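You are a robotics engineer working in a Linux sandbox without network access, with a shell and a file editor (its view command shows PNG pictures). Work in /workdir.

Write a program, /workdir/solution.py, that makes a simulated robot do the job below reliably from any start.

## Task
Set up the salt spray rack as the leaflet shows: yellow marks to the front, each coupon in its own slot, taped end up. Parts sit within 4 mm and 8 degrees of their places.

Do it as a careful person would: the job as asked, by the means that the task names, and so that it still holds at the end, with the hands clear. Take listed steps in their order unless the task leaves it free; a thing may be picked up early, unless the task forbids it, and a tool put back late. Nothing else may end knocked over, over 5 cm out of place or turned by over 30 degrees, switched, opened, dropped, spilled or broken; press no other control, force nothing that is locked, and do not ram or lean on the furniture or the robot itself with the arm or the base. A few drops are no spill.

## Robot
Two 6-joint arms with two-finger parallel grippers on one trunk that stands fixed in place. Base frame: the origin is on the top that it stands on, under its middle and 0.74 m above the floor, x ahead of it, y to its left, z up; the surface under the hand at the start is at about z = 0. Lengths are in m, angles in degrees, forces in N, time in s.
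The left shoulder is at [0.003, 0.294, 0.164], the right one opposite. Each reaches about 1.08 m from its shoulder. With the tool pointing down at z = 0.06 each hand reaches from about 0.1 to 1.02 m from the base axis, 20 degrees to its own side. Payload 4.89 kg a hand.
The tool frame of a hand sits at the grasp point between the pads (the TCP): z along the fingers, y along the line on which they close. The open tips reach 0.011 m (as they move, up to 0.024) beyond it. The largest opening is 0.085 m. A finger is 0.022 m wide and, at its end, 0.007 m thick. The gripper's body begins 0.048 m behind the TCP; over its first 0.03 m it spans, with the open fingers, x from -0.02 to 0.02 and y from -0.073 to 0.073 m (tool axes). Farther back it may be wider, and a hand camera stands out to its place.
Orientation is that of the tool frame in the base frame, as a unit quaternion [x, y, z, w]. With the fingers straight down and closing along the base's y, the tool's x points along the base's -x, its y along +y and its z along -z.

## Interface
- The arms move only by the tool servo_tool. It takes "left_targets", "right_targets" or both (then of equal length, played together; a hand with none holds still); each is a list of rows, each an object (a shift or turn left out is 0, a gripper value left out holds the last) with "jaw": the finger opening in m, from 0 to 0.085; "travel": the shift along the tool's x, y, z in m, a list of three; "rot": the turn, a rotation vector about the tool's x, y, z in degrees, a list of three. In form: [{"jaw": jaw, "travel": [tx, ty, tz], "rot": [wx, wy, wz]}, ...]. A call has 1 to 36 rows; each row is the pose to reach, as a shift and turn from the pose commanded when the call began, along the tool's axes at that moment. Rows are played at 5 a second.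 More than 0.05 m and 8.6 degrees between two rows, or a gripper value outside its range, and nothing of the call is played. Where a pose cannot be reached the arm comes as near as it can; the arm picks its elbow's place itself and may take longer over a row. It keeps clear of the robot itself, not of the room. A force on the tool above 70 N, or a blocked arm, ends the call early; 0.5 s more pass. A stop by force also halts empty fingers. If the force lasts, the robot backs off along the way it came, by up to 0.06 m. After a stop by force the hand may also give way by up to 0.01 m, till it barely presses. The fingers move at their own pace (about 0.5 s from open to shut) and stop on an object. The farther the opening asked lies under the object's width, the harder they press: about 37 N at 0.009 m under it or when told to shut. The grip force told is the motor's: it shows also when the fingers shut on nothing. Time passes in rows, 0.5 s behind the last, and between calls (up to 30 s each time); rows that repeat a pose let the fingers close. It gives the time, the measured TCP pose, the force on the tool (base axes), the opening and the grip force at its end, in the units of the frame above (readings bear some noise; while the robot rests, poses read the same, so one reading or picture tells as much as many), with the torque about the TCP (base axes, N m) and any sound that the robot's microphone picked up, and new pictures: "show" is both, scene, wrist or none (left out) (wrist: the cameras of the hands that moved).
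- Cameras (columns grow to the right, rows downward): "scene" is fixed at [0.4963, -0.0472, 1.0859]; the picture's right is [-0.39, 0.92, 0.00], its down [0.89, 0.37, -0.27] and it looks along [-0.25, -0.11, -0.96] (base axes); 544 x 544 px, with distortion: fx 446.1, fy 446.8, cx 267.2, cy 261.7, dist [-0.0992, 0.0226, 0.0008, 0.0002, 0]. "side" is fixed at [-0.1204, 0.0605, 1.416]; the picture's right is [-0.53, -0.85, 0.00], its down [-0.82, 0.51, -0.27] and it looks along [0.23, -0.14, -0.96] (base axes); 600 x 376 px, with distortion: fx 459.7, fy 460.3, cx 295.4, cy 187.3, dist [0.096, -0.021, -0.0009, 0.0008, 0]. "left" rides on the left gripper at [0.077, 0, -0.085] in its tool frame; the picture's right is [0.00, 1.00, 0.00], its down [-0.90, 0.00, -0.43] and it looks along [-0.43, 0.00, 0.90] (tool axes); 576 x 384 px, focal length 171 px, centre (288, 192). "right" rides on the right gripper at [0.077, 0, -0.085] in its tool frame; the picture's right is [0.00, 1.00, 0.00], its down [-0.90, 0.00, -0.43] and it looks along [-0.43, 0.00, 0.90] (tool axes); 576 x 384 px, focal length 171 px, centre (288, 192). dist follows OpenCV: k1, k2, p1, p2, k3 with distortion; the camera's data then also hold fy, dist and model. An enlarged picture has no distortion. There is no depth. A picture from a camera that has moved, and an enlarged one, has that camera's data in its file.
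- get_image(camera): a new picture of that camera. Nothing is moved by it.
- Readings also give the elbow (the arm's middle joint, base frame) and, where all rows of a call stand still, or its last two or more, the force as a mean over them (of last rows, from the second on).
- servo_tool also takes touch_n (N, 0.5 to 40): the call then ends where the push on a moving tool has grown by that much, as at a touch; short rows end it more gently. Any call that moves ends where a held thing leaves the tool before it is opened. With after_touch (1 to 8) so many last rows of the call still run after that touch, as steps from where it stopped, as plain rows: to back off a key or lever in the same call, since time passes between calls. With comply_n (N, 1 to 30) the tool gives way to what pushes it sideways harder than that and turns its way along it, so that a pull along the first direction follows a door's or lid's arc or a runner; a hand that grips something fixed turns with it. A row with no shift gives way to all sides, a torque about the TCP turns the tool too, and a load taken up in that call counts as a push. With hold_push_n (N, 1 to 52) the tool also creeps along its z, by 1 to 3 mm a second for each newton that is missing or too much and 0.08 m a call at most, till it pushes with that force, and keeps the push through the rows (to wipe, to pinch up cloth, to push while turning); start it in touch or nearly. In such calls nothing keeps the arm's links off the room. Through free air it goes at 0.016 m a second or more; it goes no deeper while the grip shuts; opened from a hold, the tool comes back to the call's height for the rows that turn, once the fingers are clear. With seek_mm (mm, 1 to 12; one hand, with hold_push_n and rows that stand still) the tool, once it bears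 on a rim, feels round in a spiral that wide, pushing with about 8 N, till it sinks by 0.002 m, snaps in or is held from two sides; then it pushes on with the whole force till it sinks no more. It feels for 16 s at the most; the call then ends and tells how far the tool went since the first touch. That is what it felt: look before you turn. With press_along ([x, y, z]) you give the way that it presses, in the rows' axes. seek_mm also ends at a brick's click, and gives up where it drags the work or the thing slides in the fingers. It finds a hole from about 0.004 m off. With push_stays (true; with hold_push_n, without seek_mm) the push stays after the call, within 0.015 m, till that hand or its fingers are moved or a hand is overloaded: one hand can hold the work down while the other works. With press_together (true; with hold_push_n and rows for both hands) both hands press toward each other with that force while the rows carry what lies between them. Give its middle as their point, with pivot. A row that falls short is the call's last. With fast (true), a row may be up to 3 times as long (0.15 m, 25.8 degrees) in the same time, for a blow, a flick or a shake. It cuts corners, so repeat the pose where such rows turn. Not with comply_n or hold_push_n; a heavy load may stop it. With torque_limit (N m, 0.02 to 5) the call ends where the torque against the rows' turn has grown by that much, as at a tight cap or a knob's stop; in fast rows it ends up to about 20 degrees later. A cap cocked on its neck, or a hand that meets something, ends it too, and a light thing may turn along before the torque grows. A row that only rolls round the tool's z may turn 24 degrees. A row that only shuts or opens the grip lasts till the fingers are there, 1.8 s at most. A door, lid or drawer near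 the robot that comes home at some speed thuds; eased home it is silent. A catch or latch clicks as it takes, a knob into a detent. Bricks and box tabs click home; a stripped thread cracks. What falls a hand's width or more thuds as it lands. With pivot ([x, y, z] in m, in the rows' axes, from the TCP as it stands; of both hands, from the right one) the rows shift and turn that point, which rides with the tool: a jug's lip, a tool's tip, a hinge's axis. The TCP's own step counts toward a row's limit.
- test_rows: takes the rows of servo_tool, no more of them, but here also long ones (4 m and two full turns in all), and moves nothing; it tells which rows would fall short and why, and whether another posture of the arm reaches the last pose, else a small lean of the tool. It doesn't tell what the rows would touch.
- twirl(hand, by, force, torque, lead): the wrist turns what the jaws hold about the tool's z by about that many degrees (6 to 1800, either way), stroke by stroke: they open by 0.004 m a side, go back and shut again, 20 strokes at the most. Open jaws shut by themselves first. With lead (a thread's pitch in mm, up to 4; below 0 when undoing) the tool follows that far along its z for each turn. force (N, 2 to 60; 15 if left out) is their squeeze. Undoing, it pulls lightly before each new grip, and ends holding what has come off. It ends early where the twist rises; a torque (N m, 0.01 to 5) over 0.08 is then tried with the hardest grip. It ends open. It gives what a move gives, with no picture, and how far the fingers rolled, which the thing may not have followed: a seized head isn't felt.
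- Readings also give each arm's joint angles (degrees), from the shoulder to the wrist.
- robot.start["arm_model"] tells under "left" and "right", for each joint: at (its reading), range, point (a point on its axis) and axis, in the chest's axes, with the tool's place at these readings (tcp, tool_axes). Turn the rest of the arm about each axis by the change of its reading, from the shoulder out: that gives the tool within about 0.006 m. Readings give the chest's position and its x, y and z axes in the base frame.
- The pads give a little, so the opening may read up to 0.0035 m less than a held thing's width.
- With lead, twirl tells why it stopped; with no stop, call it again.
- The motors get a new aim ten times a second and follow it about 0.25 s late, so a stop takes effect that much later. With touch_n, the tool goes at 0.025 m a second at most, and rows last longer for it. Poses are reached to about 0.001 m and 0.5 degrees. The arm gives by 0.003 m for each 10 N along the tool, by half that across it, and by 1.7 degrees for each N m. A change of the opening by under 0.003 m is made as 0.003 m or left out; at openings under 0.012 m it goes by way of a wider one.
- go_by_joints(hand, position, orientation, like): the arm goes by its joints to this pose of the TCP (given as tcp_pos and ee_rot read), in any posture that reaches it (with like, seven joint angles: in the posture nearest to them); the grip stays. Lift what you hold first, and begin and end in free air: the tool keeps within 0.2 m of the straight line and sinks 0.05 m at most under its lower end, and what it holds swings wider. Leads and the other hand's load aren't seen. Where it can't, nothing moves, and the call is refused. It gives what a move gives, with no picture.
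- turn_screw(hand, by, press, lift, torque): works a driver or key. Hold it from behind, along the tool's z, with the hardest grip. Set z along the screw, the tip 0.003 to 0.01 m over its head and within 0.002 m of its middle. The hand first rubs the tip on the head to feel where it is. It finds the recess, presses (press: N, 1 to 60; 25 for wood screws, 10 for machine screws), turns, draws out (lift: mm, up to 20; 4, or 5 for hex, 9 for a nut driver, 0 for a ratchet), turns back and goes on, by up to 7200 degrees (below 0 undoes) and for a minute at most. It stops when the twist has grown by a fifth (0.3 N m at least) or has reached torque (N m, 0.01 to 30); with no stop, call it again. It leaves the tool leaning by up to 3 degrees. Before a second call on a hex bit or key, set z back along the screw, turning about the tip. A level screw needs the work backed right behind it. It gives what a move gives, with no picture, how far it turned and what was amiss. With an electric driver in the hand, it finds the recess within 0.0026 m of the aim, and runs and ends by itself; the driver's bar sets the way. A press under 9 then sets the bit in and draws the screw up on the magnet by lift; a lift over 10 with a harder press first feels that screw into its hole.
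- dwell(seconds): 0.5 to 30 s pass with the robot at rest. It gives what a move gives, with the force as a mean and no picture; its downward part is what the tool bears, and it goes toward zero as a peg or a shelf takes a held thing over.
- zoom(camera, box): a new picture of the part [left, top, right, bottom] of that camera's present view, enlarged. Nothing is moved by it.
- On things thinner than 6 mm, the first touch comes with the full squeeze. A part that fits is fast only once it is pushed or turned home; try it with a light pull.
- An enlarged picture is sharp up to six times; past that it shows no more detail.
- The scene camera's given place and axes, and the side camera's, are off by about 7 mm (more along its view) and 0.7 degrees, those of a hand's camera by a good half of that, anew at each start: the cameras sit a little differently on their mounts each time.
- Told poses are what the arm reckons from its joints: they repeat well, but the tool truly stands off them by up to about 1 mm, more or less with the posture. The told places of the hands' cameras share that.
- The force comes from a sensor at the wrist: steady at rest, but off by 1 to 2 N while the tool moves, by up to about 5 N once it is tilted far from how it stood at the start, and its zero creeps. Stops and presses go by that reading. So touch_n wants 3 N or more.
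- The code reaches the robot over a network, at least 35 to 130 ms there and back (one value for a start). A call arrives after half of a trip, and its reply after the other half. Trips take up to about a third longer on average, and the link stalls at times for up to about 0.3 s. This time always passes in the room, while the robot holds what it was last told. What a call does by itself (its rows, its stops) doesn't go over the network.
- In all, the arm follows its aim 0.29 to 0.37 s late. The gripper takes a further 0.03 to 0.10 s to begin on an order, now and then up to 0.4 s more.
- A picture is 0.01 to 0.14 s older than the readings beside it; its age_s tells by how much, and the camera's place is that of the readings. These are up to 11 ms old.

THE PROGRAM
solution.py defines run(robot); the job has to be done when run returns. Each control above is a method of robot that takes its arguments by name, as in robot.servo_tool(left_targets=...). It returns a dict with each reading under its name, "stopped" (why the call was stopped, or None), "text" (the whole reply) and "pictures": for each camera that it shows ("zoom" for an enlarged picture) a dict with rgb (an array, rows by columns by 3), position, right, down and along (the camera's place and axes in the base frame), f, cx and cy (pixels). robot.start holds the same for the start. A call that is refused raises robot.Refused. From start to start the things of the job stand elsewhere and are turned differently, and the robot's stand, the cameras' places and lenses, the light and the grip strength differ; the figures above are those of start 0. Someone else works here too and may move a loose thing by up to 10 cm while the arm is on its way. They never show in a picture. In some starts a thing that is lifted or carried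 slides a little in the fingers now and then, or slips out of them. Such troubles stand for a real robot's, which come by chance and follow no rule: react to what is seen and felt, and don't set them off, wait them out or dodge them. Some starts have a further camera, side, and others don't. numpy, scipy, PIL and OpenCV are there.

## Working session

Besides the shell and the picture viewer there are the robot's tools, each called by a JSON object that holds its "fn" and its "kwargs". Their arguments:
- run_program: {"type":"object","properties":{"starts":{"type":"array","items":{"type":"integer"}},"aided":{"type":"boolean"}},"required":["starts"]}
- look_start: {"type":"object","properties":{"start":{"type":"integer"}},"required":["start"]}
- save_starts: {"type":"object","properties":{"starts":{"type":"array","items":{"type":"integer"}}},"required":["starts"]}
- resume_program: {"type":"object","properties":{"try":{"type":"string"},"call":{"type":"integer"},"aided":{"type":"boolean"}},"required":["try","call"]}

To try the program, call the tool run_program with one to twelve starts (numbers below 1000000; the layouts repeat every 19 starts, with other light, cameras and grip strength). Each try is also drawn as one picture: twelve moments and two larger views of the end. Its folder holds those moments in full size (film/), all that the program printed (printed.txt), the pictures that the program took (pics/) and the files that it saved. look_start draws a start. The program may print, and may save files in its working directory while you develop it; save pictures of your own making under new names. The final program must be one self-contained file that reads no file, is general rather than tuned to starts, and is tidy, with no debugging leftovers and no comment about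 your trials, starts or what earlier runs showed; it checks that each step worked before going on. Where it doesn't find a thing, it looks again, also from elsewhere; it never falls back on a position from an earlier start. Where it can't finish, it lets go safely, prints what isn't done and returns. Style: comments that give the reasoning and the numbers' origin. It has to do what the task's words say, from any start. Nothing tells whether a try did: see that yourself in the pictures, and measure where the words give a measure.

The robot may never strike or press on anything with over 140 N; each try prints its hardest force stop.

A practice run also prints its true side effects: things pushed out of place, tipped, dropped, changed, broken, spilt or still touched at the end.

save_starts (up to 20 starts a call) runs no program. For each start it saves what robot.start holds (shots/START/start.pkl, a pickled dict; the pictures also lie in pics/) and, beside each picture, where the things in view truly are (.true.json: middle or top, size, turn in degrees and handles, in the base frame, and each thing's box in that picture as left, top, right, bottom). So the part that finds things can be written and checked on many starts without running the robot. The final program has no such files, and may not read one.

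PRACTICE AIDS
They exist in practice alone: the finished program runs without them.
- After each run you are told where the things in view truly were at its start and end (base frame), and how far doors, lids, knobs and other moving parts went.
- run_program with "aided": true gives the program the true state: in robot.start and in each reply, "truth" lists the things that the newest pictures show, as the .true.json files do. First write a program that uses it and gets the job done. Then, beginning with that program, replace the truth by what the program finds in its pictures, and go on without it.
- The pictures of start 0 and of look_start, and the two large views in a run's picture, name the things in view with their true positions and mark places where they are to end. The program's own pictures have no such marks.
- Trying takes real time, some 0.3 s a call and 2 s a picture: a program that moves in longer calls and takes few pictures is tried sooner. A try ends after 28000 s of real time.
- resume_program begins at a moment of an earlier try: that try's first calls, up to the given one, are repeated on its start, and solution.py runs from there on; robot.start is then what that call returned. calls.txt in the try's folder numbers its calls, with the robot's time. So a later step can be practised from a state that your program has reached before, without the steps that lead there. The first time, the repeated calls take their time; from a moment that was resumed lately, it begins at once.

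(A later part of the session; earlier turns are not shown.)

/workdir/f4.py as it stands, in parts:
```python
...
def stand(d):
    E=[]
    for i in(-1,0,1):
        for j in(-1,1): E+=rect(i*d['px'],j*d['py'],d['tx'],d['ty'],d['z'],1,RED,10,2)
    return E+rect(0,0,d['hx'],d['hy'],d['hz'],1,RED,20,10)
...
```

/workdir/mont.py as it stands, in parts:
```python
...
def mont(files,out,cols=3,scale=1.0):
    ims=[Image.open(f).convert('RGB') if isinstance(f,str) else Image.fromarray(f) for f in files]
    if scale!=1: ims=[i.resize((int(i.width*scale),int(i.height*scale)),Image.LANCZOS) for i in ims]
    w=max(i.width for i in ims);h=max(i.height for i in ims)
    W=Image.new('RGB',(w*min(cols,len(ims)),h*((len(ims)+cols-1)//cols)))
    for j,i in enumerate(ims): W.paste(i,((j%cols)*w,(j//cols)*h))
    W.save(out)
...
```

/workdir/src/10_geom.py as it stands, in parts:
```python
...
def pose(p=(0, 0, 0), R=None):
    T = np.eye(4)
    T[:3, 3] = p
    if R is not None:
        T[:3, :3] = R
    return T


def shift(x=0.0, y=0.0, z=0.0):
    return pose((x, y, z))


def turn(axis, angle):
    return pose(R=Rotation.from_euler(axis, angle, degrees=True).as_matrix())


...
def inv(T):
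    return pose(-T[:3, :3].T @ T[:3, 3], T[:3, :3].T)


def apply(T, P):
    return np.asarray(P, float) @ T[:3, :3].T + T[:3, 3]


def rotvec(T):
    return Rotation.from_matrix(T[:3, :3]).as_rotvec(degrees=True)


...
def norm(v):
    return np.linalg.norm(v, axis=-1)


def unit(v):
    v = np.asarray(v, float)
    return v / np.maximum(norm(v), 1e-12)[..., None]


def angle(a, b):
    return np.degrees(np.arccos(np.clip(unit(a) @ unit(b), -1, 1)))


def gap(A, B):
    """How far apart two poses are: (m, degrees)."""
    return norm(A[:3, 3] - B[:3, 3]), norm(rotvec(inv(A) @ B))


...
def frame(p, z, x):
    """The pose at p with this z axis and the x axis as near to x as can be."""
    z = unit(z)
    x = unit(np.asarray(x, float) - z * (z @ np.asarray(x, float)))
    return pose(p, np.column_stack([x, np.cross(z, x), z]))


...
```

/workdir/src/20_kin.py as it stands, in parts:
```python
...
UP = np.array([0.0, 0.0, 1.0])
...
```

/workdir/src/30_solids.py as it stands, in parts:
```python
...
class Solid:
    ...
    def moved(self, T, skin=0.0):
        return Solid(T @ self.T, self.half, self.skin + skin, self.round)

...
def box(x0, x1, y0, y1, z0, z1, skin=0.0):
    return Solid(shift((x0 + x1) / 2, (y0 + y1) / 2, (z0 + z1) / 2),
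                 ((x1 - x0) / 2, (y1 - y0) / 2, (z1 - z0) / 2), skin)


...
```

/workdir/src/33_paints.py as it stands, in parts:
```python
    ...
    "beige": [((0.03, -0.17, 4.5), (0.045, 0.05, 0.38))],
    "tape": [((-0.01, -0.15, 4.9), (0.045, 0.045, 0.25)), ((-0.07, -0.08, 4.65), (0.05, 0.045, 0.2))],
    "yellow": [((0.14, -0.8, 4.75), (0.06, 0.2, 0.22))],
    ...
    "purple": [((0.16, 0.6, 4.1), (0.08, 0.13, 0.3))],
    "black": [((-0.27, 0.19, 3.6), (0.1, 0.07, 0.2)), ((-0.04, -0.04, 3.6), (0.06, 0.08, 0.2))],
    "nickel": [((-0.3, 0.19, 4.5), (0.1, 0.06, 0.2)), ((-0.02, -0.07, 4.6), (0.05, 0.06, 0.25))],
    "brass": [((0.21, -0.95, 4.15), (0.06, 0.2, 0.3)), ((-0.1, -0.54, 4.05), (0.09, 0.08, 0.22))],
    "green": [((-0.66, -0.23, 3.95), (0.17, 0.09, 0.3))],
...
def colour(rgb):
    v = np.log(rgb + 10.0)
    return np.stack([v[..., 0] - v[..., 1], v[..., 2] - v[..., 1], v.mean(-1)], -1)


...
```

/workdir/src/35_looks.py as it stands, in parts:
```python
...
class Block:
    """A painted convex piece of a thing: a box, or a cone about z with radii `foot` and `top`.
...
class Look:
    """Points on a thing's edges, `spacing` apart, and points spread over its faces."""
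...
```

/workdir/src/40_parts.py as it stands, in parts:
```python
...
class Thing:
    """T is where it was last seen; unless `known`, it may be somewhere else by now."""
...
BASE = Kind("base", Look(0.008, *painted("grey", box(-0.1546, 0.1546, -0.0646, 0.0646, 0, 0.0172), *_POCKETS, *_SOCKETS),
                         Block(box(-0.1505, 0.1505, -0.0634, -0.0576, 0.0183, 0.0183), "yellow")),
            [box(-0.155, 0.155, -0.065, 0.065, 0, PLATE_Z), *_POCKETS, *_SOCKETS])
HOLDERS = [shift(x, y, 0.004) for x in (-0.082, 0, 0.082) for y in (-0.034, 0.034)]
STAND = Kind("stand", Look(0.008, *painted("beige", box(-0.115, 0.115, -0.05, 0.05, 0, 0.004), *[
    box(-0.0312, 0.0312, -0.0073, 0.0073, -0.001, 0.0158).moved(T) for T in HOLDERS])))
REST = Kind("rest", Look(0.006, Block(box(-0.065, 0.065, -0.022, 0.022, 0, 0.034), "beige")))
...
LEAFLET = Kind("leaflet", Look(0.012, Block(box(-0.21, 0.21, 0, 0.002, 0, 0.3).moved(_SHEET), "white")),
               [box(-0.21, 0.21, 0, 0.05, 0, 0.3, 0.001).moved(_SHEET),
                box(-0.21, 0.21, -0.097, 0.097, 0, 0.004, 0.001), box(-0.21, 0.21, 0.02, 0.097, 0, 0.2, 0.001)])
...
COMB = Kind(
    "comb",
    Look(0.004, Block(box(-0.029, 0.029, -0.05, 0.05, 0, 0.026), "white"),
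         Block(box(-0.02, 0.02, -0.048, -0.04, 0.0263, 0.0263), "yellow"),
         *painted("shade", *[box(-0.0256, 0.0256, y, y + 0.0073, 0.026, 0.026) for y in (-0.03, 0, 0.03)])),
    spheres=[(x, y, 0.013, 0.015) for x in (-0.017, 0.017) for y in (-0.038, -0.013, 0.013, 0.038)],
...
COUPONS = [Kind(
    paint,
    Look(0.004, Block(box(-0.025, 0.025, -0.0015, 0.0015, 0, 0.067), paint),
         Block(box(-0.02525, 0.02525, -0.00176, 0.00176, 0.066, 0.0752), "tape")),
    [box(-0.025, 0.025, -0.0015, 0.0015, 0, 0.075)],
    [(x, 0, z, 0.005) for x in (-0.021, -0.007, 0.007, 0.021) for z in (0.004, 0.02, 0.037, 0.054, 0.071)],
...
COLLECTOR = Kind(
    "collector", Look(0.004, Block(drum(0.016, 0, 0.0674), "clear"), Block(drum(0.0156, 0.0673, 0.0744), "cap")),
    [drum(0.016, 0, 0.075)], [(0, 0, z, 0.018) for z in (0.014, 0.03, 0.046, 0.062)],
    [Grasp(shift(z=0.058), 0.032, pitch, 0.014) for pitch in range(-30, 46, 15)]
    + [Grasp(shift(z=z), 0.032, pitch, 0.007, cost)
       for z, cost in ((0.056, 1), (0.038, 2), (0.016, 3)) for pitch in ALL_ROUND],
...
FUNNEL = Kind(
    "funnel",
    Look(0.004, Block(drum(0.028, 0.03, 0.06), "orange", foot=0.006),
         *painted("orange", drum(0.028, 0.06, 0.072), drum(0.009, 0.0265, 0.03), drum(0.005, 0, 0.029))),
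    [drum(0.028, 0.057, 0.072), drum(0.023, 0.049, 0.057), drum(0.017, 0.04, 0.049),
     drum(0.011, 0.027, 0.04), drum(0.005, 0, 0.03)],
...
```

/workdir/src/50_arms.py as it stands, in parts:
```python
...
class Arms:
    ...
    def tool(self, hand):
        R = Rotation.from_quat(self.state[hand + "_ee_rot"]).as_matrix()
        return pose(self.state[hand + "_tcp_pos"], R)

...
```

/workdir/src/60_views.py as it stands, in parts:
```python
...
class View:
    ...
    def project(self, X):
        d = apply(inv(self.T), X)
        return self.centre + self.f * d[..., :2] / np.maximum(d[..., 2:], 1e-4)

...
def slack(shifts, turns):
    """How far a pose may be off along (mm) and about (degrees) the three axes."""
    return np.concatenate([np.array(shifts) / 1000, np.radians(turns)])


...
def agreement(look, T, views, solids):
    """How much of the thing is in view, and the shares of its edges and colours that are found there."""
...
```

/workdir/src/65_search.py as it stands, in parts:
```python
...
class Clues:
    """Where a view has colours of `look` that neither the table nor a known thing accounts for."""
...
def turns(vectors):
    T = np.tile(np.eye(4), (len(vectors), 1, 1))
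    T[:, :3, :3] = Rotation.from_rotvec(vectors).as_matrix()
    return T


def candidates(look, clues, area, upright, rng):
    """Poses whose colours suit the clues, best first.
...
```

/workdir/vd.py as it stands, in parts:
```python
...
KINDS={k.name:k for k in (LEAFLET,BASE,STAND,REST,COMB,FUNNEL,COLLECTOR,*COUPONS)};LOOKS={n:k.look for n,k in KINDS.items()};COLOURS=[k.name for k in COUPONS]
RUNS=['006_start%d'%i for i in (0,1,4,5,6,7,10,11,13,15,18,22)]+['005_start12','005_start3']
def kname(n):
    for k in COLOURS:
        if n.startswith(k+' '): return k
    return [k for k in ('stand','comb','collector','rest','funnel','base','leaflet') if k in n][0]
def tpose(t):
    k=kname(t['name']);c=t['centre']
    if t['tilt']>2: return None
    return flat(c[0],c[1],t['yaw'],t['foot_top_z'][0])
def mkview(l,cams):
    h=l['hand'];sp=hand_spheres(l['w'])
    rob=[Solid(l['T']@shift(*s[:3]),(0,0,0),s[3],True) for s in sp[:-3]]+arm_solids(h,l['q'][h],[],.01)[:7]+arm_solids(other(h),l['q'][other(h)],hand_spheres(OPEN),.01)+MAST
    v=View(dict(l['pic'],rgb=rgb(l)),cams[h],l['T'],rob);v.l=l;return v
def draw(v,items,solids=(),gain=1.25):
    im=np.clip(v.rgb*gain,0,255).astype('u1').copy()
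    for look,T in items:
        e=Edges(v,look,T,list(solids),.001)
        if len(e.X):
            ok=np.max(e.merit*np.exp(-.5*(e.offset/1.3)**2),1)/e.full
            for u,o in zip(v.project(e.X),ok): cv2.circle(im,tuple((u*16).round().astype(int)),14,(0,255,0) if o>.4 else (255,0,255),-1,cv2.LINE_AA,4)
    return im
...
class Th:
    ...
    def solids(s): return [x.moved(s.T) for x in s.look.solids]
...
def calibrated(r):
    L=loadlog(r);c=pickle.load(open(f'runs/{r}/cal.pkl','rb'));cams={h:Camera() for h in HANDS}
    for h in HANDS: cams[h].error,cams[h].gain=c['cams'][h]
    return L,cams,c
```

```bash
cd /workdir && cat > src/70_scene.py <<'EOF'


# ------------------------------------------------------------------ what is where
# How far a thing may be from where it is thought to be: as it stood (about upright
# axes), after a fall (about its own) and between the pads (about the tool's).
AT_REST = slack((3, 3, 0.5), (1.5, 1.5, 3))
ANYHOW = slack((5, 5, 5), (8, 8, 8))
IN_JAWS = slack((6, 1, 8), (2, 6, 3))
# A score is the share of a thing's edges times that of its colours which the views bear out.
# Close views give about 0.5 to 0.8 where it is and under 0.2 where it is not; far ones less.
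LIKELY, SURE = 0.13, 0.3


def offset(kind, A, B):
    """How far apart two poses of a thing are, for all that one can see: (m at its middle, degrees)."""
    far = norm(apply(A, kind.look.centre) - apply(B, kind.look.centre))
    if kind.round:
        return far, angle(A[:3, 2], B[:3, 2])
    return far, min(gap(A @ a, B)[1] for a in kind.alike)


def within(kind, A, B, far, turned):
    return bool(np.all(np.less(offset(kind, A, B), (far, turned))))


class Scene:
    """The things on the table, as the pictures have shown them."""

    def __init__(self):
        kinds = (LEAFLET, BASE, STAND, REST, COMB, COMB, FUNNEL, FUNNEL, COLLECTOR, COLLECTOR, *COUPONS)
        self.things = [Thing(kind) for kind in kinds]
        self.leaflet, self.base, self.stand, self.rest = self.things[:4]
        self.parts = self.things[4:]
        self.table = None
        self.rng = np.random.default_rng(0)

    def known(self, *but):
        return [t for t in self.things if t.known and t not in but]

    def lost(self):
        return [t for t in self.things if not t.known]

    def hiding(self, thing):
        return [s.moved(t.T) for t in self.known(thing) for s in t.look.solids]

    def obstacles(self, *but):
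        return [s for t in self.things if t.T is not None and t not in but for s in t.solids()]

    def put(self, thing, T):
        # A round thing's x axis is kept level, so that level grasps are among its turns.
        if thing.kind.round:
            T = frame(T[:3, 3], T[:3, 2], np.cross(UP, T[:3, 2]) if abs(T[2, 2]) < 0.98 else (1, 0, 0))
        thing.T, thing.known = T, True

    def match(self, thing, T, views, play, axes=None, reach=0.008):
        """The score and pose of the best fit near T, and how many edge points the views show."""
        hiding = self.hiding(thing)
        T = fit(thing.look, T, views, hiding, play if thing in self.parts else STANDING, axes, reach)
        shown, edges, colours = agreement(thing.look, T, views, hiding)
        return edges * colours * min(shown / 25, 1), T, shown

    def best(self, thing, starts, views, play, axes=None, reach=0.008):
        return max((self.match(thing, T, views, play, axes, reach) for T in starts), key=lambda m: m[0])[:2]

    def refit(self, thing, views, play=AT_REST):
        """Brings a thing's pose up to date, or marks it as lost if the views do not bear it out."""
        score, T, _ = self.match(thing, thing.T, views, play, pose(thing.middle()))
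        thing.known = False
        if score >= (SURE if thing in self.parts else LIKELY):
            self.put(thing, T)
        return thing.known

    def tell_ends(self, thing, views):
        """Turns a thing end for end, about any of its axes, if its marks then suit the views better."""
        middle = shift(*thing.look.centre)
        axes = "z" if thing not in self.parts else "xyz" if thing.kind is COMB else "x"
        starts = [thing.T @ middle @ turn(axis, 180) @ inv(middle) for axis in axes]
        score, T = self.best(thing, starts, views, AT_REST, pose(thing.middle()), 0.004)
        if score > 1.02 * np.prod(agreement(thing.look, thing.T, views, self.hiding(thing))[1:]):
            self.put(thing, T)

    def refit_held(self, thing, tool, view):
        """Finds a held thing, which may have slid down between the pads or swung about them."""
        down = unit(tool[2, 1] * tool[:3, 1] - UP)
        for swings in ((0,), (-15, 15), (-30, 30, -45, 45)):
            starts = [pose(slid * down) @ tool @ turn("y", swing) @ inv(tool) @ thing.T
                      for swing in swings for slid in (0, 0.008, 0.016, 0.024, -0.008)]
            score, T = self.best(thing, starts, [view], IN_JAWS, tool)
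            if score >= SURE:
                thing.T = T
                return True
        return False

    def review(self, views, X):
        """Marks the things near the point X as lost that the views show not to be there."""
        near = [t for t in self.known() if norm(t.middle()[:2] - X[:2]) < 0.2 + t.look.size]
        for thing in near:
            score, T, shown = self.match(thing, thing.T, views, AT_REST, pose(thing.middle()))
            thing.known = shown < 50 or (score >= LIKELY and within(thing.kind, T, thing.T, 0.008, 10))

    def find(self, thing, views, area, upright, hints=()):
        """Searches the views for a thing: colours and hints say roughly where it may be, edges settle it."""
        clues = [Clues(view, thing.look, self.known(thing), self.table) for view in views]
        starts = []
        for T in candidates(thing.look, clues, area, upright, self.rng):
            if len(starts) < 6 and not any(within(thing.kind, T, old, 0.008, 10) for old in starts):
                starts.append(T)
        found = [self.match(thing, T, views, STANDING if upright else ANYHOW, reach=0.012) for T in starts + list(hints)]
        twins = [t.middle() for t in self.known(thing) if t.kind is thing.kind]
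        found = [(score, T) for score, T, _ in found
                 if score >= LIKELY and all(norm(apply(T, thing.look.centre) - X) > 0.025 for X in twins)]
        if found:
            self.put(thing, max(found, key=lambda f: f[0])[1])
        return bool(found)

    def vacant_holders(self):
        return [T for T in self.stand.T @ HOLDERS if all(norm(t.T[:3, 3] - T[:3, 3]) > 0.01 for t in self.known())]

    def find_coupons(self, views):
        """Tells by their colours which of the missing coupons stands in which holder of the stand."""
        missing, spots = [t for t in self.lost() if t.kind in COUPONS], self.vacant_holders()
        if not missing or not spots:
            return
        hiding = [self.hiding(None) + [s.moved(beside) for beside in spots if beside is not T for s in COUPONS[0].solids]
                  for T in spots]
        suits = [[agreement(t.look, T, views, solids)[2] for T, solids in zip(spots, hiding)] for t in missing]
        pairs = [(missing[i], spots[j]) for i, j in zip(*linear_sum_assignment(suits, maximize=True))]
        before = [thing.T for thing, _ in pairs]
        for thing, T in pairs:
            self.put(thing, T)
        for (thing, _), T in zip(pairs, before):
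            if not self.refit(thing, views):
                thing.T = T
EOF
cat > t11.py <<'EOF'
# in-hand fit on logs
from vd import *
def job(r):
    L,cams,c=calibrated(r);out=[];H=None
    see=dict(zip(c['idx'],c['see']))
    for i,l in enumerate(L):
        tag,_,name=l['tag'].partition(':')
        def tr():
            ts=[t for t in l['truth'] if kname(t['name'])==name]
            return min(ts,key=lambda t:norm(np.array(t['centre'])-l['T'][:3,3])) if ts else None
        if tag=='around':
            t=tr();H=None
            if t and tpose(t) is not None: H=inv(l['T'])@tpose(t)
            S=Scene();th=[x for x in S.things if x.name==name][0]
        if tag in('lift','over','pre') and H is not None:
            t=tr();v=mkview(l,cams);th.T=l['T']@H;T0=th.T;t0=time.time()
            ok=S.refit_held(th,l['T'],v);a=agreement(th.look,th.T,[v],[])
            e=(th.middle()-t['centre'])@l['T'][:3,:3]
            out.append((r,i,tag,name,ok,a,e*1e3,norm(apply(T0,th.look.centre)-t['centre'])*1e3,angle(th.T[:3,2],UP)-t['tilt'],rotvec(inv(l['T'])@th.T@inv(T0)@l['T']),time.time()-t0))
            if ok: H=inv(l['T'])@th.T
    return out
from multiprocessing import Pool
cv2.setNumThreads(1)
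with Pool(2) as p: R=sum(p.map(job,RUNS,1),[])
for n in KINDS:
    X=[x for x in R if x[3]==n]
    if X: print(n,len(X),'score',np.percentile([x[5][1]*x[5][2] for x in X],[0,10,50]).round(2),'err med',np.median([x[6] for x in X],0).round(1),'max',np.abs([x[6] for x in X]).max(0).round(1),'rot',np.percentile(np.abs([x[9] for x in X]),90,0).round(1),'t',round(np.mean([x[-1] for x in X]),2))
for x in R:
    if not x[4] or norm(x[6])>2 or x[7]>3 or abs(x[8])>2.5: print(x[:5],np.round(x[5],2),x[6].round(1),round(x[7],1),round(x[8],1),x[9].round(1))
EOF
export OMP_NUM_THREADS=1; time python3 t11.py
```

```text
comb 65 score [0.48 0.57 0.62] err med [-0.1 -0.2 -0. ] max [2.8 1.4 1.5] rot [0.3 0.3 0.3] t 0.32
funnel 57 score [0.54 0.59 0.73] err med [-0.1 -0.2  0.2] max [3.3 1.5 1.6] rot [0.3 0.4 0.4] t 0.27
collector 64 score [0.43 0.49 0.58] err med [-0.8 -0.   0.5] max [3.9 1.5 2. ] rot [0.4 0.3 0.6] t 0.26
red 33 score [0.4  0.46 0.75] err med [-1.  -0.2  1.4] max [4.  1.2 3.1] rot [0.2 0.5 0.3] t 0.21
purple 30 score [0.51 0.6  0.74] err med [-1.3 -0.1  1.4] max [3.4 2.  2.4] rot [0.2 0.6 0.3] t 0.2
black 33 score [0.3  0.34 0.6 ] err med [-1.6 -0.2  1.7] max [43.5  2.5 20.1] rot [0.3 2.3 0.3] t 0.24
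nickel 28 score [0.48 0.53 0.61] err med [-1.1  0.1  1.1] max [29.7  2.3 14.2] rot [0.2 2.5 0.4] t 0.31
brass 30 score [0.3  0.34 0.7 ] err med [-1.4 -0.1  1.5] max [27.   2.9  2.9] rot [ 0.2 22.2  0.3] t 0.32
green 30 score [0.32 0.38 0.73] err med [-1.1 -0.2  1.5] max [3.8 1.  2.5] rot [0.3 0.5 0.4] t 0.22
('006_start0', 40, 'lift', 'red', True) [80.2   0.81  0.86] [-1.4  0.9  1.4] 0.9 -0.6 [-0.1  0.4 -0.3]
('006_start0', 41, 'over', 'red', True) [81.2   0.86  0.87] [-1.   0.2  1.8] 2.3 0.5 [-0.   0.2  0.1]
('006_start0', 52, 'pre', 'purple', True) [79.2   0.86  0.91] [-1.5  1.   1.2] 2.2 0.2 [-0.1 -0.2 -0.1]
('006_start0', 61, 'over', 'black', True) [81.2  0.8  0.8] [-1.2  0.5  1.8] 2.3 0.6 [0.  0.3 0. ]
('006_start0', 62, 'pre', 'black', True) [81.2   0.79  0.86] [-1.3  0.7  1.7] 2.2 0.8 [-0.  0.  0.]
('006_start0', 72, 'pre', 'nickel', True) [81.2   0.68  0.79] [-0.4  1.   2. ] 1.9 3.2 [-0.4  2.4 -0.5]
('006_start0', 80, 'lift', 'green', True) [81.2   0.82  0.79] [-0.8  0.3  1.3] 7.0 0.2 [-0.2  0.   0. ]
('006_start0', 121, 'over', 'funnel', True) [78.8   0.81  0.91] [-0.3  0.1  0. ] 4.5 0.4 [0.1 0.3 0.4]
('006_start1', 40, 'lift', 'red', True) [81.2   0.61  0.8 ] [-1.9 -0.4  1.9] 1.1 0.1 [0.  0.2 0.1]
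('006_start1', 41, 'over', 'red', True) [81.2   0.76  0.86] [-1.7 -0.2  1.2] 2.2 0.1 [-0.1 -0.1  0.1]
('006_start1', 42, 'pre', 'red', True) [81.2   0.84  0.91] [-1.6  0.3  1.6] 2.4 0.1 [-0.1  0.2 -0. ]
('006_start1', 50, 'lift', 'purple', True) [81.2   0.75  0.88] [-1.4  0.5  1.3] 0.8 0.4 [0.  0.6 0.3]
('006_start1', 52, 'pre', 'purple', True) [81.2   0.8   0.91] [-1.8 -0.   1.6] 2.6 0.2 [ 0.1 -0.2  0.1]
('006_start1', 70, 'lift', 'black', True) [81.2   0.61  0.49] [-1.7 -0.1  1.1] 0.7 -0.3 [-0.   0.3  0.4]
('006_start1', 71, 'over', 'black', True) [81.2   0.73  0.93] [-1.6 -0.1  2. ] 2.4 1.7 [0.1 1.4 0.2]
('006_start1', 80, 'lift', 'green', True) [81.2   0.76  0.77] [-1.6 -0.3  1.5] 0.8 0.3 [0.3 0.5 0.4]
('006_start1', 81, 'over', 'green', True) [81.2   0.73  0.88] [-1.3  0.5  1.6] 1.7 -0.4 [-0.1  0.1 -0.1]
('006_start1', 82, 'pre', 'green', True) [81.2   0.6   0.62] [-1.7  0.6  1.5] 2.5 -0.5 [-0.  -0.1 -0.1]
('006_start1', 90, 'lift', 'brass', True) [81.2   0.8   0.89] [-1.6  0.8  1.1] 1.1 0.3 [-0.1  0.6  0.1]
('006_start1', 101, 'over', 'collector', True) [83.4   0.65  0.83] [-1.8  0.4  0.9] 1.6 -0.3 [ 0.2 -0.1 -0.1]
('006_start4', 42, 'pre', 'red', True) [81.2   0.9   0.91] [-1.5  0.   1.4] 2.1 0.5 [ 0.  -0.3 -0. ]
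('006_start4', 50, 'lift', 'purple', True) [81.2   0.79  0.9 ] [-1.2 -0.6  1.8] 0.7 0.7 [-0.1  0.4  0. ]
('006_start4', 70, 'lift', 'black', True) [81.2   0.75  0.81] [-1.2 -0.3  2.2] 0.6 0.7 [0.  0.3 0.1]
('006_start4', 71, 'over', 'black', True) [81.2   0.8   0.85] [-1.8 -0.4  1.2] 2.0 -0.1 [-0.1 -0.1  0. ]
('006_start4', 80, 'lift', 'brass', True) [81.2   0.86  0.83] [-1.6  0.1  1.5] 1.1 0.4 [0.1 0.5 0. ]
('006_start4', 81, 'over', 'brass', True) [81.2   0.88  0.89] [-1.4  0.1  1.9] 2.3 0.7 [ 0.1  0.8 -0. ]
('006_start4', 82, 'pre', 'brass', True) [81.2   0.8   0.78] [-1.2 -0.7  1.8] 2.7 0.0 [-0.  -0.8 -0. ]
('006_start5', 53, 'pre', 'purple', True) [81.2   0.74  0.77] [-1.8 -0.2  1.3] 2.2 -0.0 [-0.  -0.1 -0. ]
('006_start5', 61, 'lift', 'black', True) [81.2   0.79  0.93] [-2.3  0.9  1.2] 1.3 -0.7 [-0.2  0.2 -0.3]
('006_start5', 62, 'over', 'black', True) [81.2   0.83  0.87] [-1.7  0.   1.9] 5.2 -0.2 [-0.   4.3  0.3]
('006_start5', 63, 'pre', 'black', True) [80.2   0.78  0.77] [-1.8 -0.3  1. ] 2.1 -0.4 [ 0.  -0.1  0. ]
('006_start5', 71, 'lift', 'nickel', True) [62.2   0.68  0.83] [-25.3   1.  -11.3] 0.9 43.9 [ -0.2 -43.8   0.3]
('006_start5', 72, 'over', 'nickel', True) [63.2   0.66  0.93] [-23.9   0.7 -12. ] 27.0 43.7 [ 0.   0.1 -0.4]
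('006_start5', 73, 'pre', 'nickel', True) [62.2   0.67  0.89] [-25.3   0.9 -10.6] 27.2 43.7 [0.1 0.  0. ]
('006_start5', 81, 'lift', 'green', True) [79.2   0.82  0.93] [-1.6  0.1  1.8] 0.4 0.2 [-0.3  0.3 -0.3]
('006_start5', 83, 'pre', 'green', True) [81.2   0.7   0.78] [-1.6  0.1  1.7] 2.2 -0.4 [-0.   0.   0.1]
('006_start5', 91, 'lift', 'brass', True) [81.2   0.61  0.5 ] [-1.9  0.3  2. ] 0.7 0.8 [-0.2  0.3 -0.2]
('006_start5', 92, 'over', 'brass', True) [80.2   0.83  0.83] [-1.5 -0.6  1.6] 2.2 -0.4 [ 0.1 -0.1  0.1]
('006_start5', 93, 'pre', 'brass', True) [81.2   0.83  0.84] [-1.3 -0.3  1.6] 2.2 -0.4 [-0.1  0.1 -0.1]
('006_start6', 40, 'lift', 'purple', True) [77.2   0.85  0.87] [-1.2 -0.4  1.8] 0.3 0.7 [-0.2  0.7 -0.5]
('006_start6', 41, 'over', 'purple', True) [77.2   0.91  0.92] [-1.6 -1.4  1.6] 2.3 0.3 [ 0.3 -1.4  0.5]
('006_start6', 42, 'pre', 'purple', True) [77.2   0.9   0.93] [-1.6 -2.   1.4] 2.9 0.0 [-0.  -0.2 -0.2]
('006_start6', 50, 'lift', 'nickel', True) [66.2   0.49  0.99] [-27.7   0.4  -7.1] 0.3 46.3 [ -0.1 -46.1  -0.6]
('006_start6', 51, 'over', 'nickel', True) [63.2   0.74  0.98] [-28.8  -0.9 -10.5] 28.3 7.3 [ 0.  -1.2  0.3]
('006_start6', 52, 'pre', 'nickel', True) [65.2   0.66  0.75] [-29.7  -2.3 -14.2] 30.4 8.8 [ 0.1 -1.4  1. ]
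('006_start6', 61, 'over', 'green', True) [80.2   0.85  0.91] [-1.  -1.   2.3] 2.7 0.5 [-0.1  0.3 -0.1]
('006_start6', 62, 'pre', 'green', True) [81.2   0.8   0.97] [-1.  -0.9  2. ] 2.7 -0.1 [ 0.  -0.5  0.1]
('006_start6', 80, 'lift', 'collector', True) [68.2   0.75  0.92] [-1.9 -1.3  0.1] 0.1 0.2 [ 0.2 -0.1 -0.5]
('006_start7', 52, 'lift', 'black', True) [80.2   0.64  0.53] [-2.   0.4  1.5] 1.3 0.4 [0.  0.5 0.6]
('006_start7', 53, 'over', 'black', True) [79.2   0.75  0.76] [-2.6  0.1  1.2] 3.1 -0.4 [-0.3 -0.2  0.1]
('006_start7', 54, 'pre', 'black', True) [79.2   0.71  0.83] [-2.  -0.5  0.9] 2.4 -0.0 [ 0.   0.  -0.2]
('006_start7', 63, 'over', 'brass', True) [81.2   0.81  0.9 ] [-2.3 -0.1  0.7] 3.2 -0.1 [-0.2  0.5 -0.1]
('006_start7', 64, 'pre', 'brass', True) [81.2   0.81  0.9 ] [-2.1 -0.3  1.4] 2.4 -0.2 [0.2 0.1 0. ]
('006_start7', 82, 'over', 'collector', True) [81.4   0.64  0.86] [-2.3  0.1  0.5] 2.1 0.5 [ 0.  -0.2  0.8]
('006_start10', 41, 'lift', 'red', True) [79.2   0.6   0.69] [-0.6 -1.2  1.5] 0.5 0.2 [0.  0.5 0.1]
('006_start10', 52, 'over', 'purple', True) [81.2   0.73  0.69] [-2.3 -1.3  1.7] 3.0 -0.4 [-0.1  0.2  0.3]
('006_start10', 53, 'pre', 'purple', True) [78.2   0.79  0.77] [-2.3 -0.7  1.3] 2.7 -0.3 [ 0.  -0.1 -0.1]
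('006_start10', 61, 'lift', 'nickel', True) [78.2   0.77  0.83] [-0.8 -1.2  1.6] 0.2 -0.1 [0.  0.4 0.4]
('006_start10', 71, 'lift', 'black', True) [79.2   0.64  0.5 ] [-1.  -1.5  1.7] 1.0 0.6 [0.2 0.1 0. ]
('006_start10', 72, 'over', 'black', True) [81.2   0.78  0.79] [-2.1 -0.8  1.6] 2.9 -0.3 [-0.2  0.   0.1]
('006_start10', 73, 'pre', 'black', True) [79.2   0.78  0.75] [-1.8 -1.2  1.2] 2.4 -0.2 [ 0. -0. -0.]
('006_start10', 91, 'lift', 'green', True) [77.2   0.63  0.51] [-1.9 -1.   1.2] 0.8 0.4 [-0.   0.2  0.1]
('006_start10', 92, 'over', 'green', True) [78.2   0.89  0.89] [-1.4 -0.9  2.5] 2.8 0.8 [-0.   0.4  0.1]
('006_start10', 93, 'pre', 'green', True) [77.2   0.87  0.95] [-1.9 -1.   1.8] 2.9 0.6 [ 0.1 -0.1  0.2]
('006_start10', 111, 'over', 'collector', True) [73.4   0.68  0.85] [-1.3 -1.1  0.6] 3.1 0.2 [ 0.1  0.  -0.1]
('006_start11', 41, 'lift', 'red', True) [80.2   0.89  0.89] [-0.5  0.3  1.2] 18.9 -0.3 [-0.5  0.2 -0.2]
('006_start11', 52, 'over', 'purple', True) [83.2   0.87  0.82] [-1.5 -0.3  1.4] 2.0 0.7 [0.  0.3 0.1]
('006_start11', 61, 'lift', 'black', True) [64.2   0.45  0.98] [-24.   -0.7  -1.2] 1.1 41.2 [  2.  -41.1   0.3]
('006_start11', 62, 'over', 'black', True) [28.    0.52  0.98] [-37.4  -0.4  11.2] 24.7 2.3 [-0.1 -1.4 -0.1]
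('006_start11', 63, 'pre', 'black', True) [28.    0.51  1.  ] [-43.5  -2.5  20.1] 38.9 2.0 [0.8 0.4 0.5]
('006_start11', 73, 'pre', 'nickel', True) [83.2   0.68  0.84] [-0.2  0.7  1.3] 1.5 3.6 [ 0.   2.9 -0.2]
('006_start11', 81, 'lift', 'green', True) [81.2   0.83  0.72] [-1.   0.7  1.2] 19.2 -0.5 [-1.3 -0.3 -0.9]
('006_start11', 91, 'lift', 'brass', True) [80.2  0.9  0.8] [-1.2  0.2  1.5] 18.2 -0.1 [-1.2  0.4 -0.2]
('006_start13', 40, 'lift', 'red', True) [79.2   0.82  0.88] [-1.5 -0.4  2.8] 1.2 0.3 [-0.3  0.4  0.1]
('006_start13', 41, 'over', 'red', True) [81.2   0.85  0.87] [-1.4 -1.1  3.1] 3.7 0.6 [ 0.1  0.  -0. ]
('006_start13', 42, 'pre', 'red', True) [79.2   0.9   0.93] [-1.6 -0.4  2.9] 3.4 0.9 [-0.1 -0.2  0. ]
('006_start13', 50, 'lift', 'black', True) [81.2  0.7  0.7] [-2.6 -0.4  2.9] 0.9 0.7 [-0.1  0.4  0.3]
('006_start13', 51, 'over', 'black', True) [81.2   0.81  0.87] [-2.5  0.2  2.3] 3.5 -0.8 [ 0.2  0.  -0.1]
('006_start13', 52, 'pre', 'black', True) [81.2   0.82  0.79] [-2.5 -0.2  2.1] 3.4 -0.6 [ 0.1  0.  -0. ]
('006_start13', 60, 'lift', 'brass', True) [81.2   0.84  0.83] [-2.2 -0.9  2. ] 1.5 0.5 [-0.   0.4  0.2]
('006_start13', 61, 'over', 'brass', True) [81.2   0.92  0.85] [-0.5 -0.7  2. ] 2.1 0.5 [ 0.1  0.1 -0.2]
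('006_start13', 62, 'pre', 'brass', True) [83.2   0.82  0.72] [-0.8 -0.4  2.9] 3.0 0.6 [-0.   0.1  0. ]
('006_start15', 51, 'lift', 'purple', True) [81.2   0.84  0.91] [-1.1  0.1  1.7] 0.8 0.6 [0.  0.6 0.4]
('006_start15', 52, 'over', 'purple', True) [83.2   0.88  0.89] [-1.9 -0.5  0.8] 2.1 0.3 [0.1 0.  0.1]
('006_start15', 53, 'pre', 'purple', True) [81.2   0.89  0.92] [-1.9 -0.4  1. ] 2.1 0.6 [-0.  -0.2 -0.2]
('006_start15', 61, 'lift', 'black', True) [83.2   0.72  0.91] [-0.9 -0.3  1.9] 0.4 0.7 [-0.1  0.2  0.2]
('006_start15', 91, 'lift', 'brass', True) [58.2   0.42  0.8 ] [-25.   -0.    0.4] 0.9 40.2 [ -0.  -39.8   0.4]
('006_start15', 92, 'over', 'brass', True) [66.2   0.38  0.9 ] [-25.   -0.5   0.3] 25.3 39.8 [0.1 0.1 0. ]
('006_start15', 93, 'pre', 'brass', True) [79.2   0.37  0.87] [-10.6  -2.9   0.1] 23.9 19.9 [ 3.6 20.2  4.7]
('006_start15', 111, 'lift', 'collector', True) [30.    0.7   0.88] [-3.8  0.3 -0.6] 0.6 4.4 [ 0.1 -4.4  0. ]
('006_start15', 112, 'over', 'collector', True) [29.    0.71  0.91] [-3.8  0.2 -1.9] 3.6 5.1 [-0.1 -0.8 -0.3]
('006_start15', 113, 'pre', 'collector', True) [29.    0.72  0.9 ] [-3.6  0.4 -2. ] 4.1 5.1 [ 0.1 -0.  -0. ]
('006_start18', 31, 'lift', 'comb', True) [174.6    0.7    0.93] [-0.2 -1.1 -0.9] 4.5 -0.1 [-0.1  0.3 -0.1]
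('006_start18', 32, 'over', 'comb', True) [185.6    0.62   0.86] [ 0.  -0.2  0.1] 3.3 -0.5 [0.2 1.1 0. ]
('006_start18', 42, 'over', 'red', True) [81.2   0.85  0.92] [-0.7 -0.6  2. ] 2.5 0.1 [-0.1  0.2  0. ]
('006_start18', 62, 'over', 'nickel', True) [80.2   0.77  0.92] [-1.  -1.2  1.5] 2.4 0.7 [-0.3  0.1 -0. ]
('006_start18', 72, 'over', 'black', True) [81.2   0.8   0.96] [-0.9 -0.9  1.7] 1.9 0.5 [ 0.3  0.2 -0.1]
('006_start18', 81, 'lift', 'green', True) [81.2   0.66  0.58] [-1.4 -1.   1.5] 1.4 -0.2 [ 0.2  0.5 -0.4]
('006_start18', 82, 'over', 'green', True) [81.2   0.87  0.96] [-0.4 -0.1  1.6] 4.3 0.2 [ 0.1 -1.   0.2]
('006_start18', 91, 'lift', 'brass', True) [81.2   0.81  0.88] [-1.5 -0.1  1.7] 0.5 0.7 [ 0.1  1.1 -0.5]
('006_start18', 93, 'pre', 'brass', True) [81.2   0.83  0.83] [-1.4 -0.8  1.9] 2.3 0.7 [ 0.1  0.  -0. ]
('006_start22', 33, 'over', 'comb', True) [194.6    0.6    0.88] [-1.9 -0.5  0.8] 2.3 -0.3 [-0.   0.2  0.3]
('006_start22', 34, 'pre', 'comb', True) [192.6    0.63   0.88] [-2.8 -0.3  0.8] 2.7 -0.5 [-0.1 -0.2 -0.1]
('006_start22', 42, 'lift', 'red', True) [81.2   0.66  0.69] [-4.   0.5  2.7] 0.3 0.4 [-0.   0.5 -0. ]
('006_start22', 43, 'over', 'red', True) [81.2   0.63  0.63] [-3.1 -0.2  2.5] 4.0 -0.5 [0.2 0.  0.3]
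('006_start22', 44, 'pre', 'red', True) [81.2   0.71  0.72] [-3.2  0.1  2.1] 3.8 0.0 [-0.  -0.1 -0. ]
('006_start22', 52, 'lift', 'purple', True) [81.2   0.83  0.93] [-3.   0.7  2.3] 1.0 0.4 [-0.2  0.4 -0.2]
('006_start22', 53, 'over', 'purple', True) [81.2   0.76  0.83] [-3.4  0.1  2.4] 4.2 -0.4 [ 0. -0. -0.]
('006_start22', 54, 'pre', 'purple', True) [82.2   0.79  0.86] [-3.4 -0.1  2.3] 4.0 0.0 [-0.  -0.1  0. ]
('006_start22', 62, 'lift', 'nickel', True) [81.2   0.75  0.84] [-1.4  0.2  1.7] 0.5 0.8 [-0.   0.7  0.1]
('006_start22', 63, 'over', 'nickel', True) [81.2   0.82  0.94] [-0.9 -0.4  2.3] 2.9 1.1 [-0.1  0.2  0. ]
('006_start22', 72, 'lift', 'black', True) [83.2   0.64  0.51] [-1.5 -0.5  2.1] 1.4 0.3 [-0.2  0.4  0. ]
('006_start22', 73, 'over', 'black', True) [82.2   0.8   0.83] [-1.6  0.6  2.2] 3.5 -0.7 [-0.2  3.9 -0.2]
('006_start22', 74, 'pre', 'black', True) [83.2   0.74  0.75] [-1.1  0.1  3.1] 2.4 -2.5 [-0.   1.7  0.1]
('006_start22', 82, 'lift', 'green', True) [81.2   0.81  0.91] [-3.8 -0.2  1.9] 0.8 0.4 [-0.1  0.3  0. ]
('006_start22', 83, 'over', 'green', True) [81.2   0.82  0.89] [-3.7 -0.2  2.1] 4.3 -0.5 [ 0.1 -0.   0.1]
('006_start22', 84, 'pre', 'green', True) [80.2   0.7   0.76] [-3.5 -0.9  2. ] 4.0 -0.5 [-0.2 -0.1 -0.2]
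('006_start22', 92, 'lift', 'brass', True) [65.2   0.39  0.84] [-27.    0.5   0.8] 0.7 38.3 [ -0.3 -39.9   0.1]
('006_start22', 93, 'over', 'brass', True) [81.2   0.84  0.9 ] [-3.3 -0.4  2. ] 26.1 0.0 [-0.  40.2 -0.1]
('006_start22', 94, 'pre', 'brass', True) [82.2   0.84  0.82] [-3.2 -0.2  2.2] 3.9 -0.9 [ 0.2  0.1 -0. ]
('006_start22', 102, 'lift', 'collector', True) [80.4   0.59  0.81] [-2.8 -0.7  0.8] 1.3 0.4 [-0.5  0.   0.3]
('006_start22', 103, 'over', 'collector', True) [77.4   0.59  0.8 ] [-3.5  0.2  1.7] 5.2 0.1 [ 0.  -0.3  0.4]
('006_start22', 104, 'pre', 'collector', True) [79.4   0.61  0.79] [-2.9  0.4  1.5] 3.3 0.2 [0.1 0.2 0.2]
('006_start22', 112, 'lift', 'collector', True) [79.4   0.58  0.83] [-3.9  1.   1.9] 1.2 0.4 [-1.3 -1.3 -0.3]
('006_start22', 113, 'over', 'collector', True) [82.4   0.62  0.84] [-3.6  0.   0.6] 5.2 0.5 [1.1 1.2 0.2]
('006_start22', 114, 'pre', 'collector', True) [82.4   0.64  0.8 ] [-2.8  0.3  0.8] 3.1 -0.4 [-0.1  0.1 -0.2]
('006_start22', 122, 'lift', 'funnel', True) [76.4   0.79  0.83] [-3.3 -0.8  0.8] 1.2 0.3 [-0.3 -0.8  0.1]
('006_start22', 123, 'over', 'funnel', True) [77.4   0.86  0.89] [-2.4 -0.6  0.6] 2.7 0.6 [ 0.   0.2 -0.1]
('006_start22', 124, 'pre', 'funnel', True) [77.4   0.87  0.89] [-2.7 -0.5  1.2] 2.8 -0.1 [ 0.  -0.1 -0.2]
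real	0m57.798s
user	1m27.767s
sys	0m0.883s
```

```bash
cd /workdir && cat > t12.py <<'EOF'
from vd import *
ims=[]
for r,i in (('006_start5',71),('006_start6',50),('006_start11',61),('006_start15',91),('006_start22',92),('006_start15',111)):
    L,cams,c=calibrated(r);l=L[i];name=l['tag'].split(':')[1];a=L[i-2]
    t=min([t for t in a['truth'] if kname(t['name'])==name],key=lambda t:norm(np.array(t['centre'])-a['T'][:3,3]));T=l['T']@inv(a['T'])@tpose(t)
    v=mkview(l,cams);T=fit(LOOKS[name],T,[v],[],IN_JAWS,l['T'],.004);print(r,name,np.round(agreement(LOOKS[name],T,[v],[]),2),colour(v.at(v.rgb,v.project(apply(T,[(0,0,.02),(0,0,.04),(.015,0,.055)])))).round(2).tolist())
    ims.append(draw(v,[(LOOKS[name],T)]))
mont(ims,'v/a.png',3)
EOF
python3 t12.py
```

```text
006_start5 nickel [81.2   0.5   0.44] [[-0.6399999856948853, 0.33000001311302185, 4.460000038146973], [-0.6700000166893005, 0.33000001311302185, 4.480000019073486], [-0.6299999952316284, 0.3199999928474426, 4.489999771118164]]
006_start6 nickel [83.2   0.48  0.38] [[-0.7200000286102295, 0.3400000035762787, 4.539999961853027], [-0.7300000190734863, 0.3400000035762787, 4.559999942779541], [-0.7099999785423279, 0.3400000035762787, 4.539999961853027]]
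006_start11 black [83.2   0.6   0.42] [[-0.7699999809265137, 0.3499999940395355, 3.430000066757202], [-0.7300000190734863, 0.3499999940395355, 3.3499999046325684], [-0.7300000190734863, 0.33000001311302185, 3.359999895095825]]
006_start15 brass [81.2   0.55  0.39] [[-0.49000000953674316, -0.5199999809265137, 4.090000152587891], [-0.5299999713897705, -0.6000000238418579, 4.110000133514404], [-0.4300000071525574, -0.6299999952316284, 4.099999904632568]]
006_start22 brass [81.2   0.59  0.46] [[-0.46000000834465027, -0.5400000214576721, 4.159999847412109], [-0.4399999976158142, -0.6100000143051147, 4.150000095367432], [-0.4000000059604645, -0.6700000166893005, 4.119999885559082]]
006_start15 collector [31.    0.7   0.85] [[-0.15000000596046448, 0.07000000029802322, 5.039999961853027], [-0.1599999964237213, 0.07999999821186066, 5.059999942779541], [0.7400000095367432, -0.25999999046325684, 3.9000000953674316]]
```

View /workdir/v/a.png

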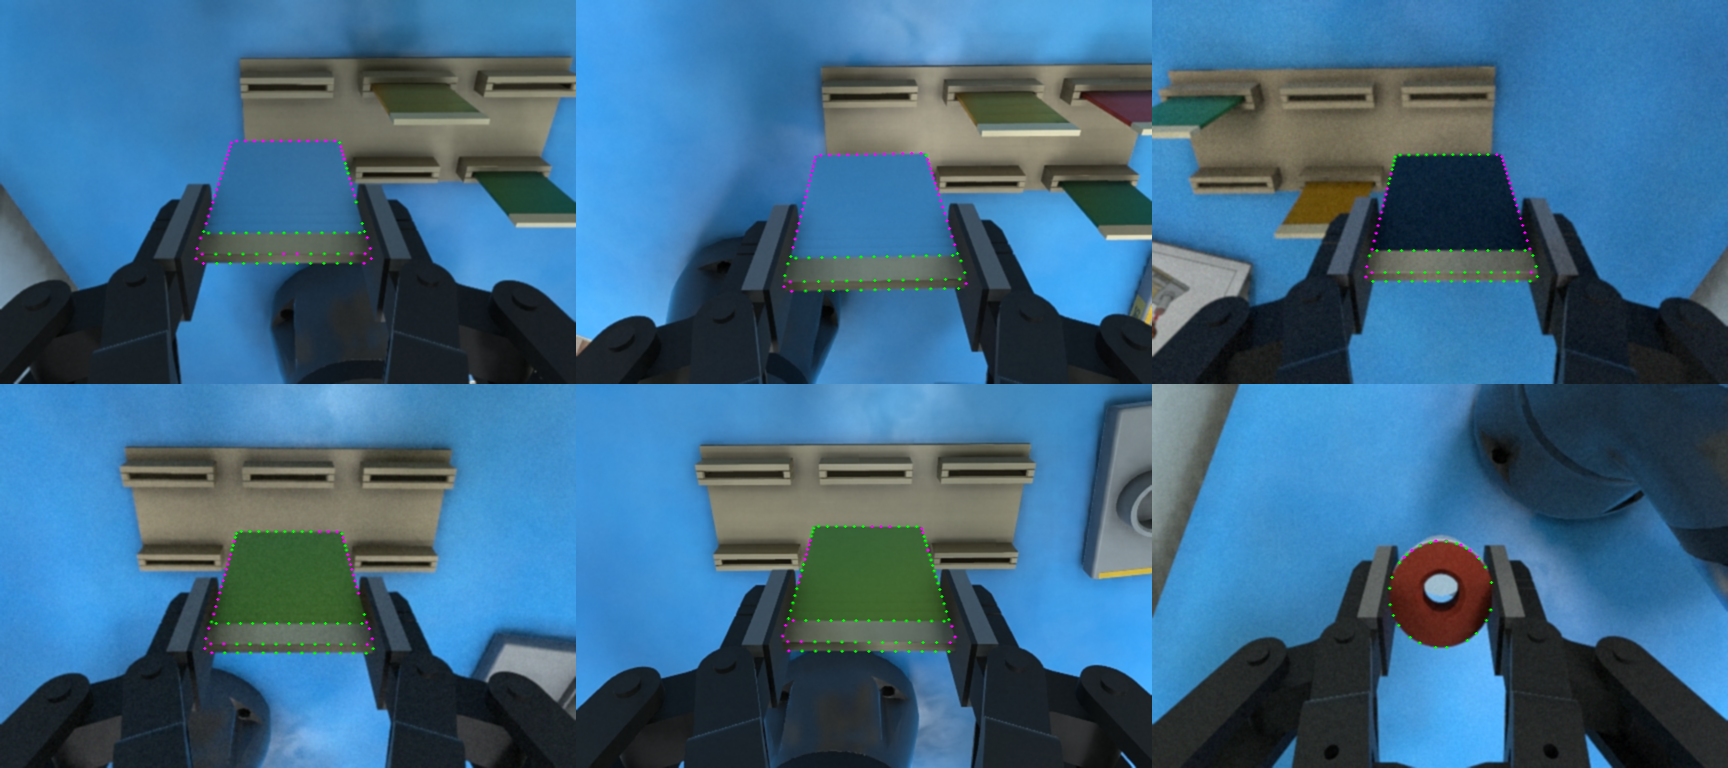

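```bash
cd /workdir && python3 - <<'EOF'
import re
s=open('src/33_paints.py').read()
s=s.replace('''"tape": [((-0.01, -0.15, 4.9), (0.045, 0.045, 0.25)), ((-0.07, -0.08, 4.65), (0.05, 0.045, 0.2))],''','''"tape": [((-0.01, -0.15, 4.9), (0.045, 0.045, 0.25)), ((-0.07, -0.08, 4.65), (0.05, 0.045, 0.2)),
             ((-0.17, -0.02, 4.3), (0.06, 0.05, 0.17))],''')
s=s.replace('''((-0.04, -0.04, 3.6), (0.06, 0.08, 0.2))],''','''((-0.04, -0.04, 3.6), (0.06, 0.08, 0.2)),
              ((-0.65, 0.32, 3.4), (0.1, 0.06, 0.17))],''')
s=s.replace('''((-0.02, -0.07, 4.6), (0.05, 0.06, 0.25))],''','''((-0.02, -0.07, 4.6), (0.05, 0.06, 0.25)),
               ((-0.62, 0.32, 4.45), (0.07, 0.03, 0.07))],''')
s=s.replace('''((-0.1, -0.54, 4.05), (0.09, 0.08, 0.22))],''','''((-0.1, -0.54, 4.05), (0.09, 0.08, 0.22)),
              ((-0.42, -0.6, 4.1), (0.08, 0.06, 0.2))],''')
open('src/33_paints.py','w').write(s)
EOF
cat > t13.py <<'EOF'
from vd import *
def mk(paint,w,l,t,tw): return Look(0.004, Block(box(-w, w, -t, t, l, 0.067), paint),Block(box(-tw,tw, -0.00176, 0.00176, 0.066, 0.0752), "tape"))
VAR=[(.025,0,.0015,.02525),(.0247,0,.0015,.02495),(.0247,0.0005,.0015,.02495),(.0247,0.0005,.0011,.02495),(.025,0.001,.0015,.02525),(.0245,0.0005,.0015,.0248)]
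def job(r):
    L,cams,c=calibrated(r);out=[];H=None;ref=[]
    for i,l in enumerate(L):
        tag,_,name=l['tag'].partition(':')
        def tr():
            ts=[t for t in l['truth'] if kname(t['name'])==name]
            return min(ts,key=lambda t:norm(np.array(t['centre'])-l['T'][:3,3])) if ts else None
        if tag=='around':
            t=tr();H=inv(l['T'])@tpose(t) if t and tpose(t) is not None else None
        if tag in('grip','over') and H is not None and name in COLOURS:
            t=tr();v=mkview(l,cams);T0=l['T']@H
            if norm(apply(T0,(0,0,.0375))-t['centre'])>.002: continue
            row=[]
            for var in VAR:
                k=mk(name,*var);T=fit(k,T0,[v],[],IN_JAWS,l['T'],.004);a=agreement(k,T,[v],[])
                row.append([*((apply(T,(0,0,.0375))-t['centre'])@l['T'][:3,:3]*1e3),rotvec(inv(l['T'])@T@inv(T0)@l['T'])[1],a[1],a[2]])
            out.append(row)
    return out
from multiprocessing import Pool
cv2.setNumThreads(1)
with Pool(2) as p: R=np.array(sum(p.map(job,RUNS,1),[]))
for var,m,s in zip(VAR,np.median(R,0),R.std(0)): print(var,m.round(2),s.round(2))
EOF
export OMP_NUM_THREADS=1; python3 t13.py; python3 t12.py | cut -c1-50
```

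```text
(0.025, 0, 0.0015, 0.02525) [-1.08 -0.1   1.95  0.68  0.63  0.81] [0.8  0.58 0.94 1.4  0.15 0.1 ]
(0.0247, 0, 0.0015, 0.02495) [-0.16 -0.11  1.02  0.96  0.61  0.79] [0.8  0.58 0.9  1.34 0.15 0.11]
(0.0247, 0.0005, 0.0015, 0.02495) [-0.17 -0.1   1.08  0.89  0.61  0.8 ] [0.79 0.58 0.88 1.33 0.15 0.1 ]
(0.0247, 0.0005, 0.0011, 0.02495) [ 0.18 -0.12  0.93  1.3   0.62  0.81] [0.8  0.58 0.98 1.45 0.15 0.1 ]
(0.025, 0.001, 0.0015, 0.02525) [-1.05 -0.11  1.95  1.01  0.64  0.83] [0.85 0.59 1.   1.56 0.15 0.1 ]
(0.0245, 0.0005, 0.0015, 0.0248) [ 0.41 -0.13  0.55  1.31  0.61  0.79] [0.79 0.58 0.82 1.25 0.15 0.11]
006_start5 nickel [81.2   0.64  0.95] [[-0.6399999
006_start6 nickel [83.2   0.67  0.9 ] [[-0.7200000
006_start11 black [83.2   0.76  0.91] [[-0.7699999
006_start15 brass [81.2   0.77  0.89] [[-0.4900000
006_start22 brass [81.2   0.8   0.92] [[-0.4600000
006_start15 collector [31.    0.7   0.85] [[-0.150
```

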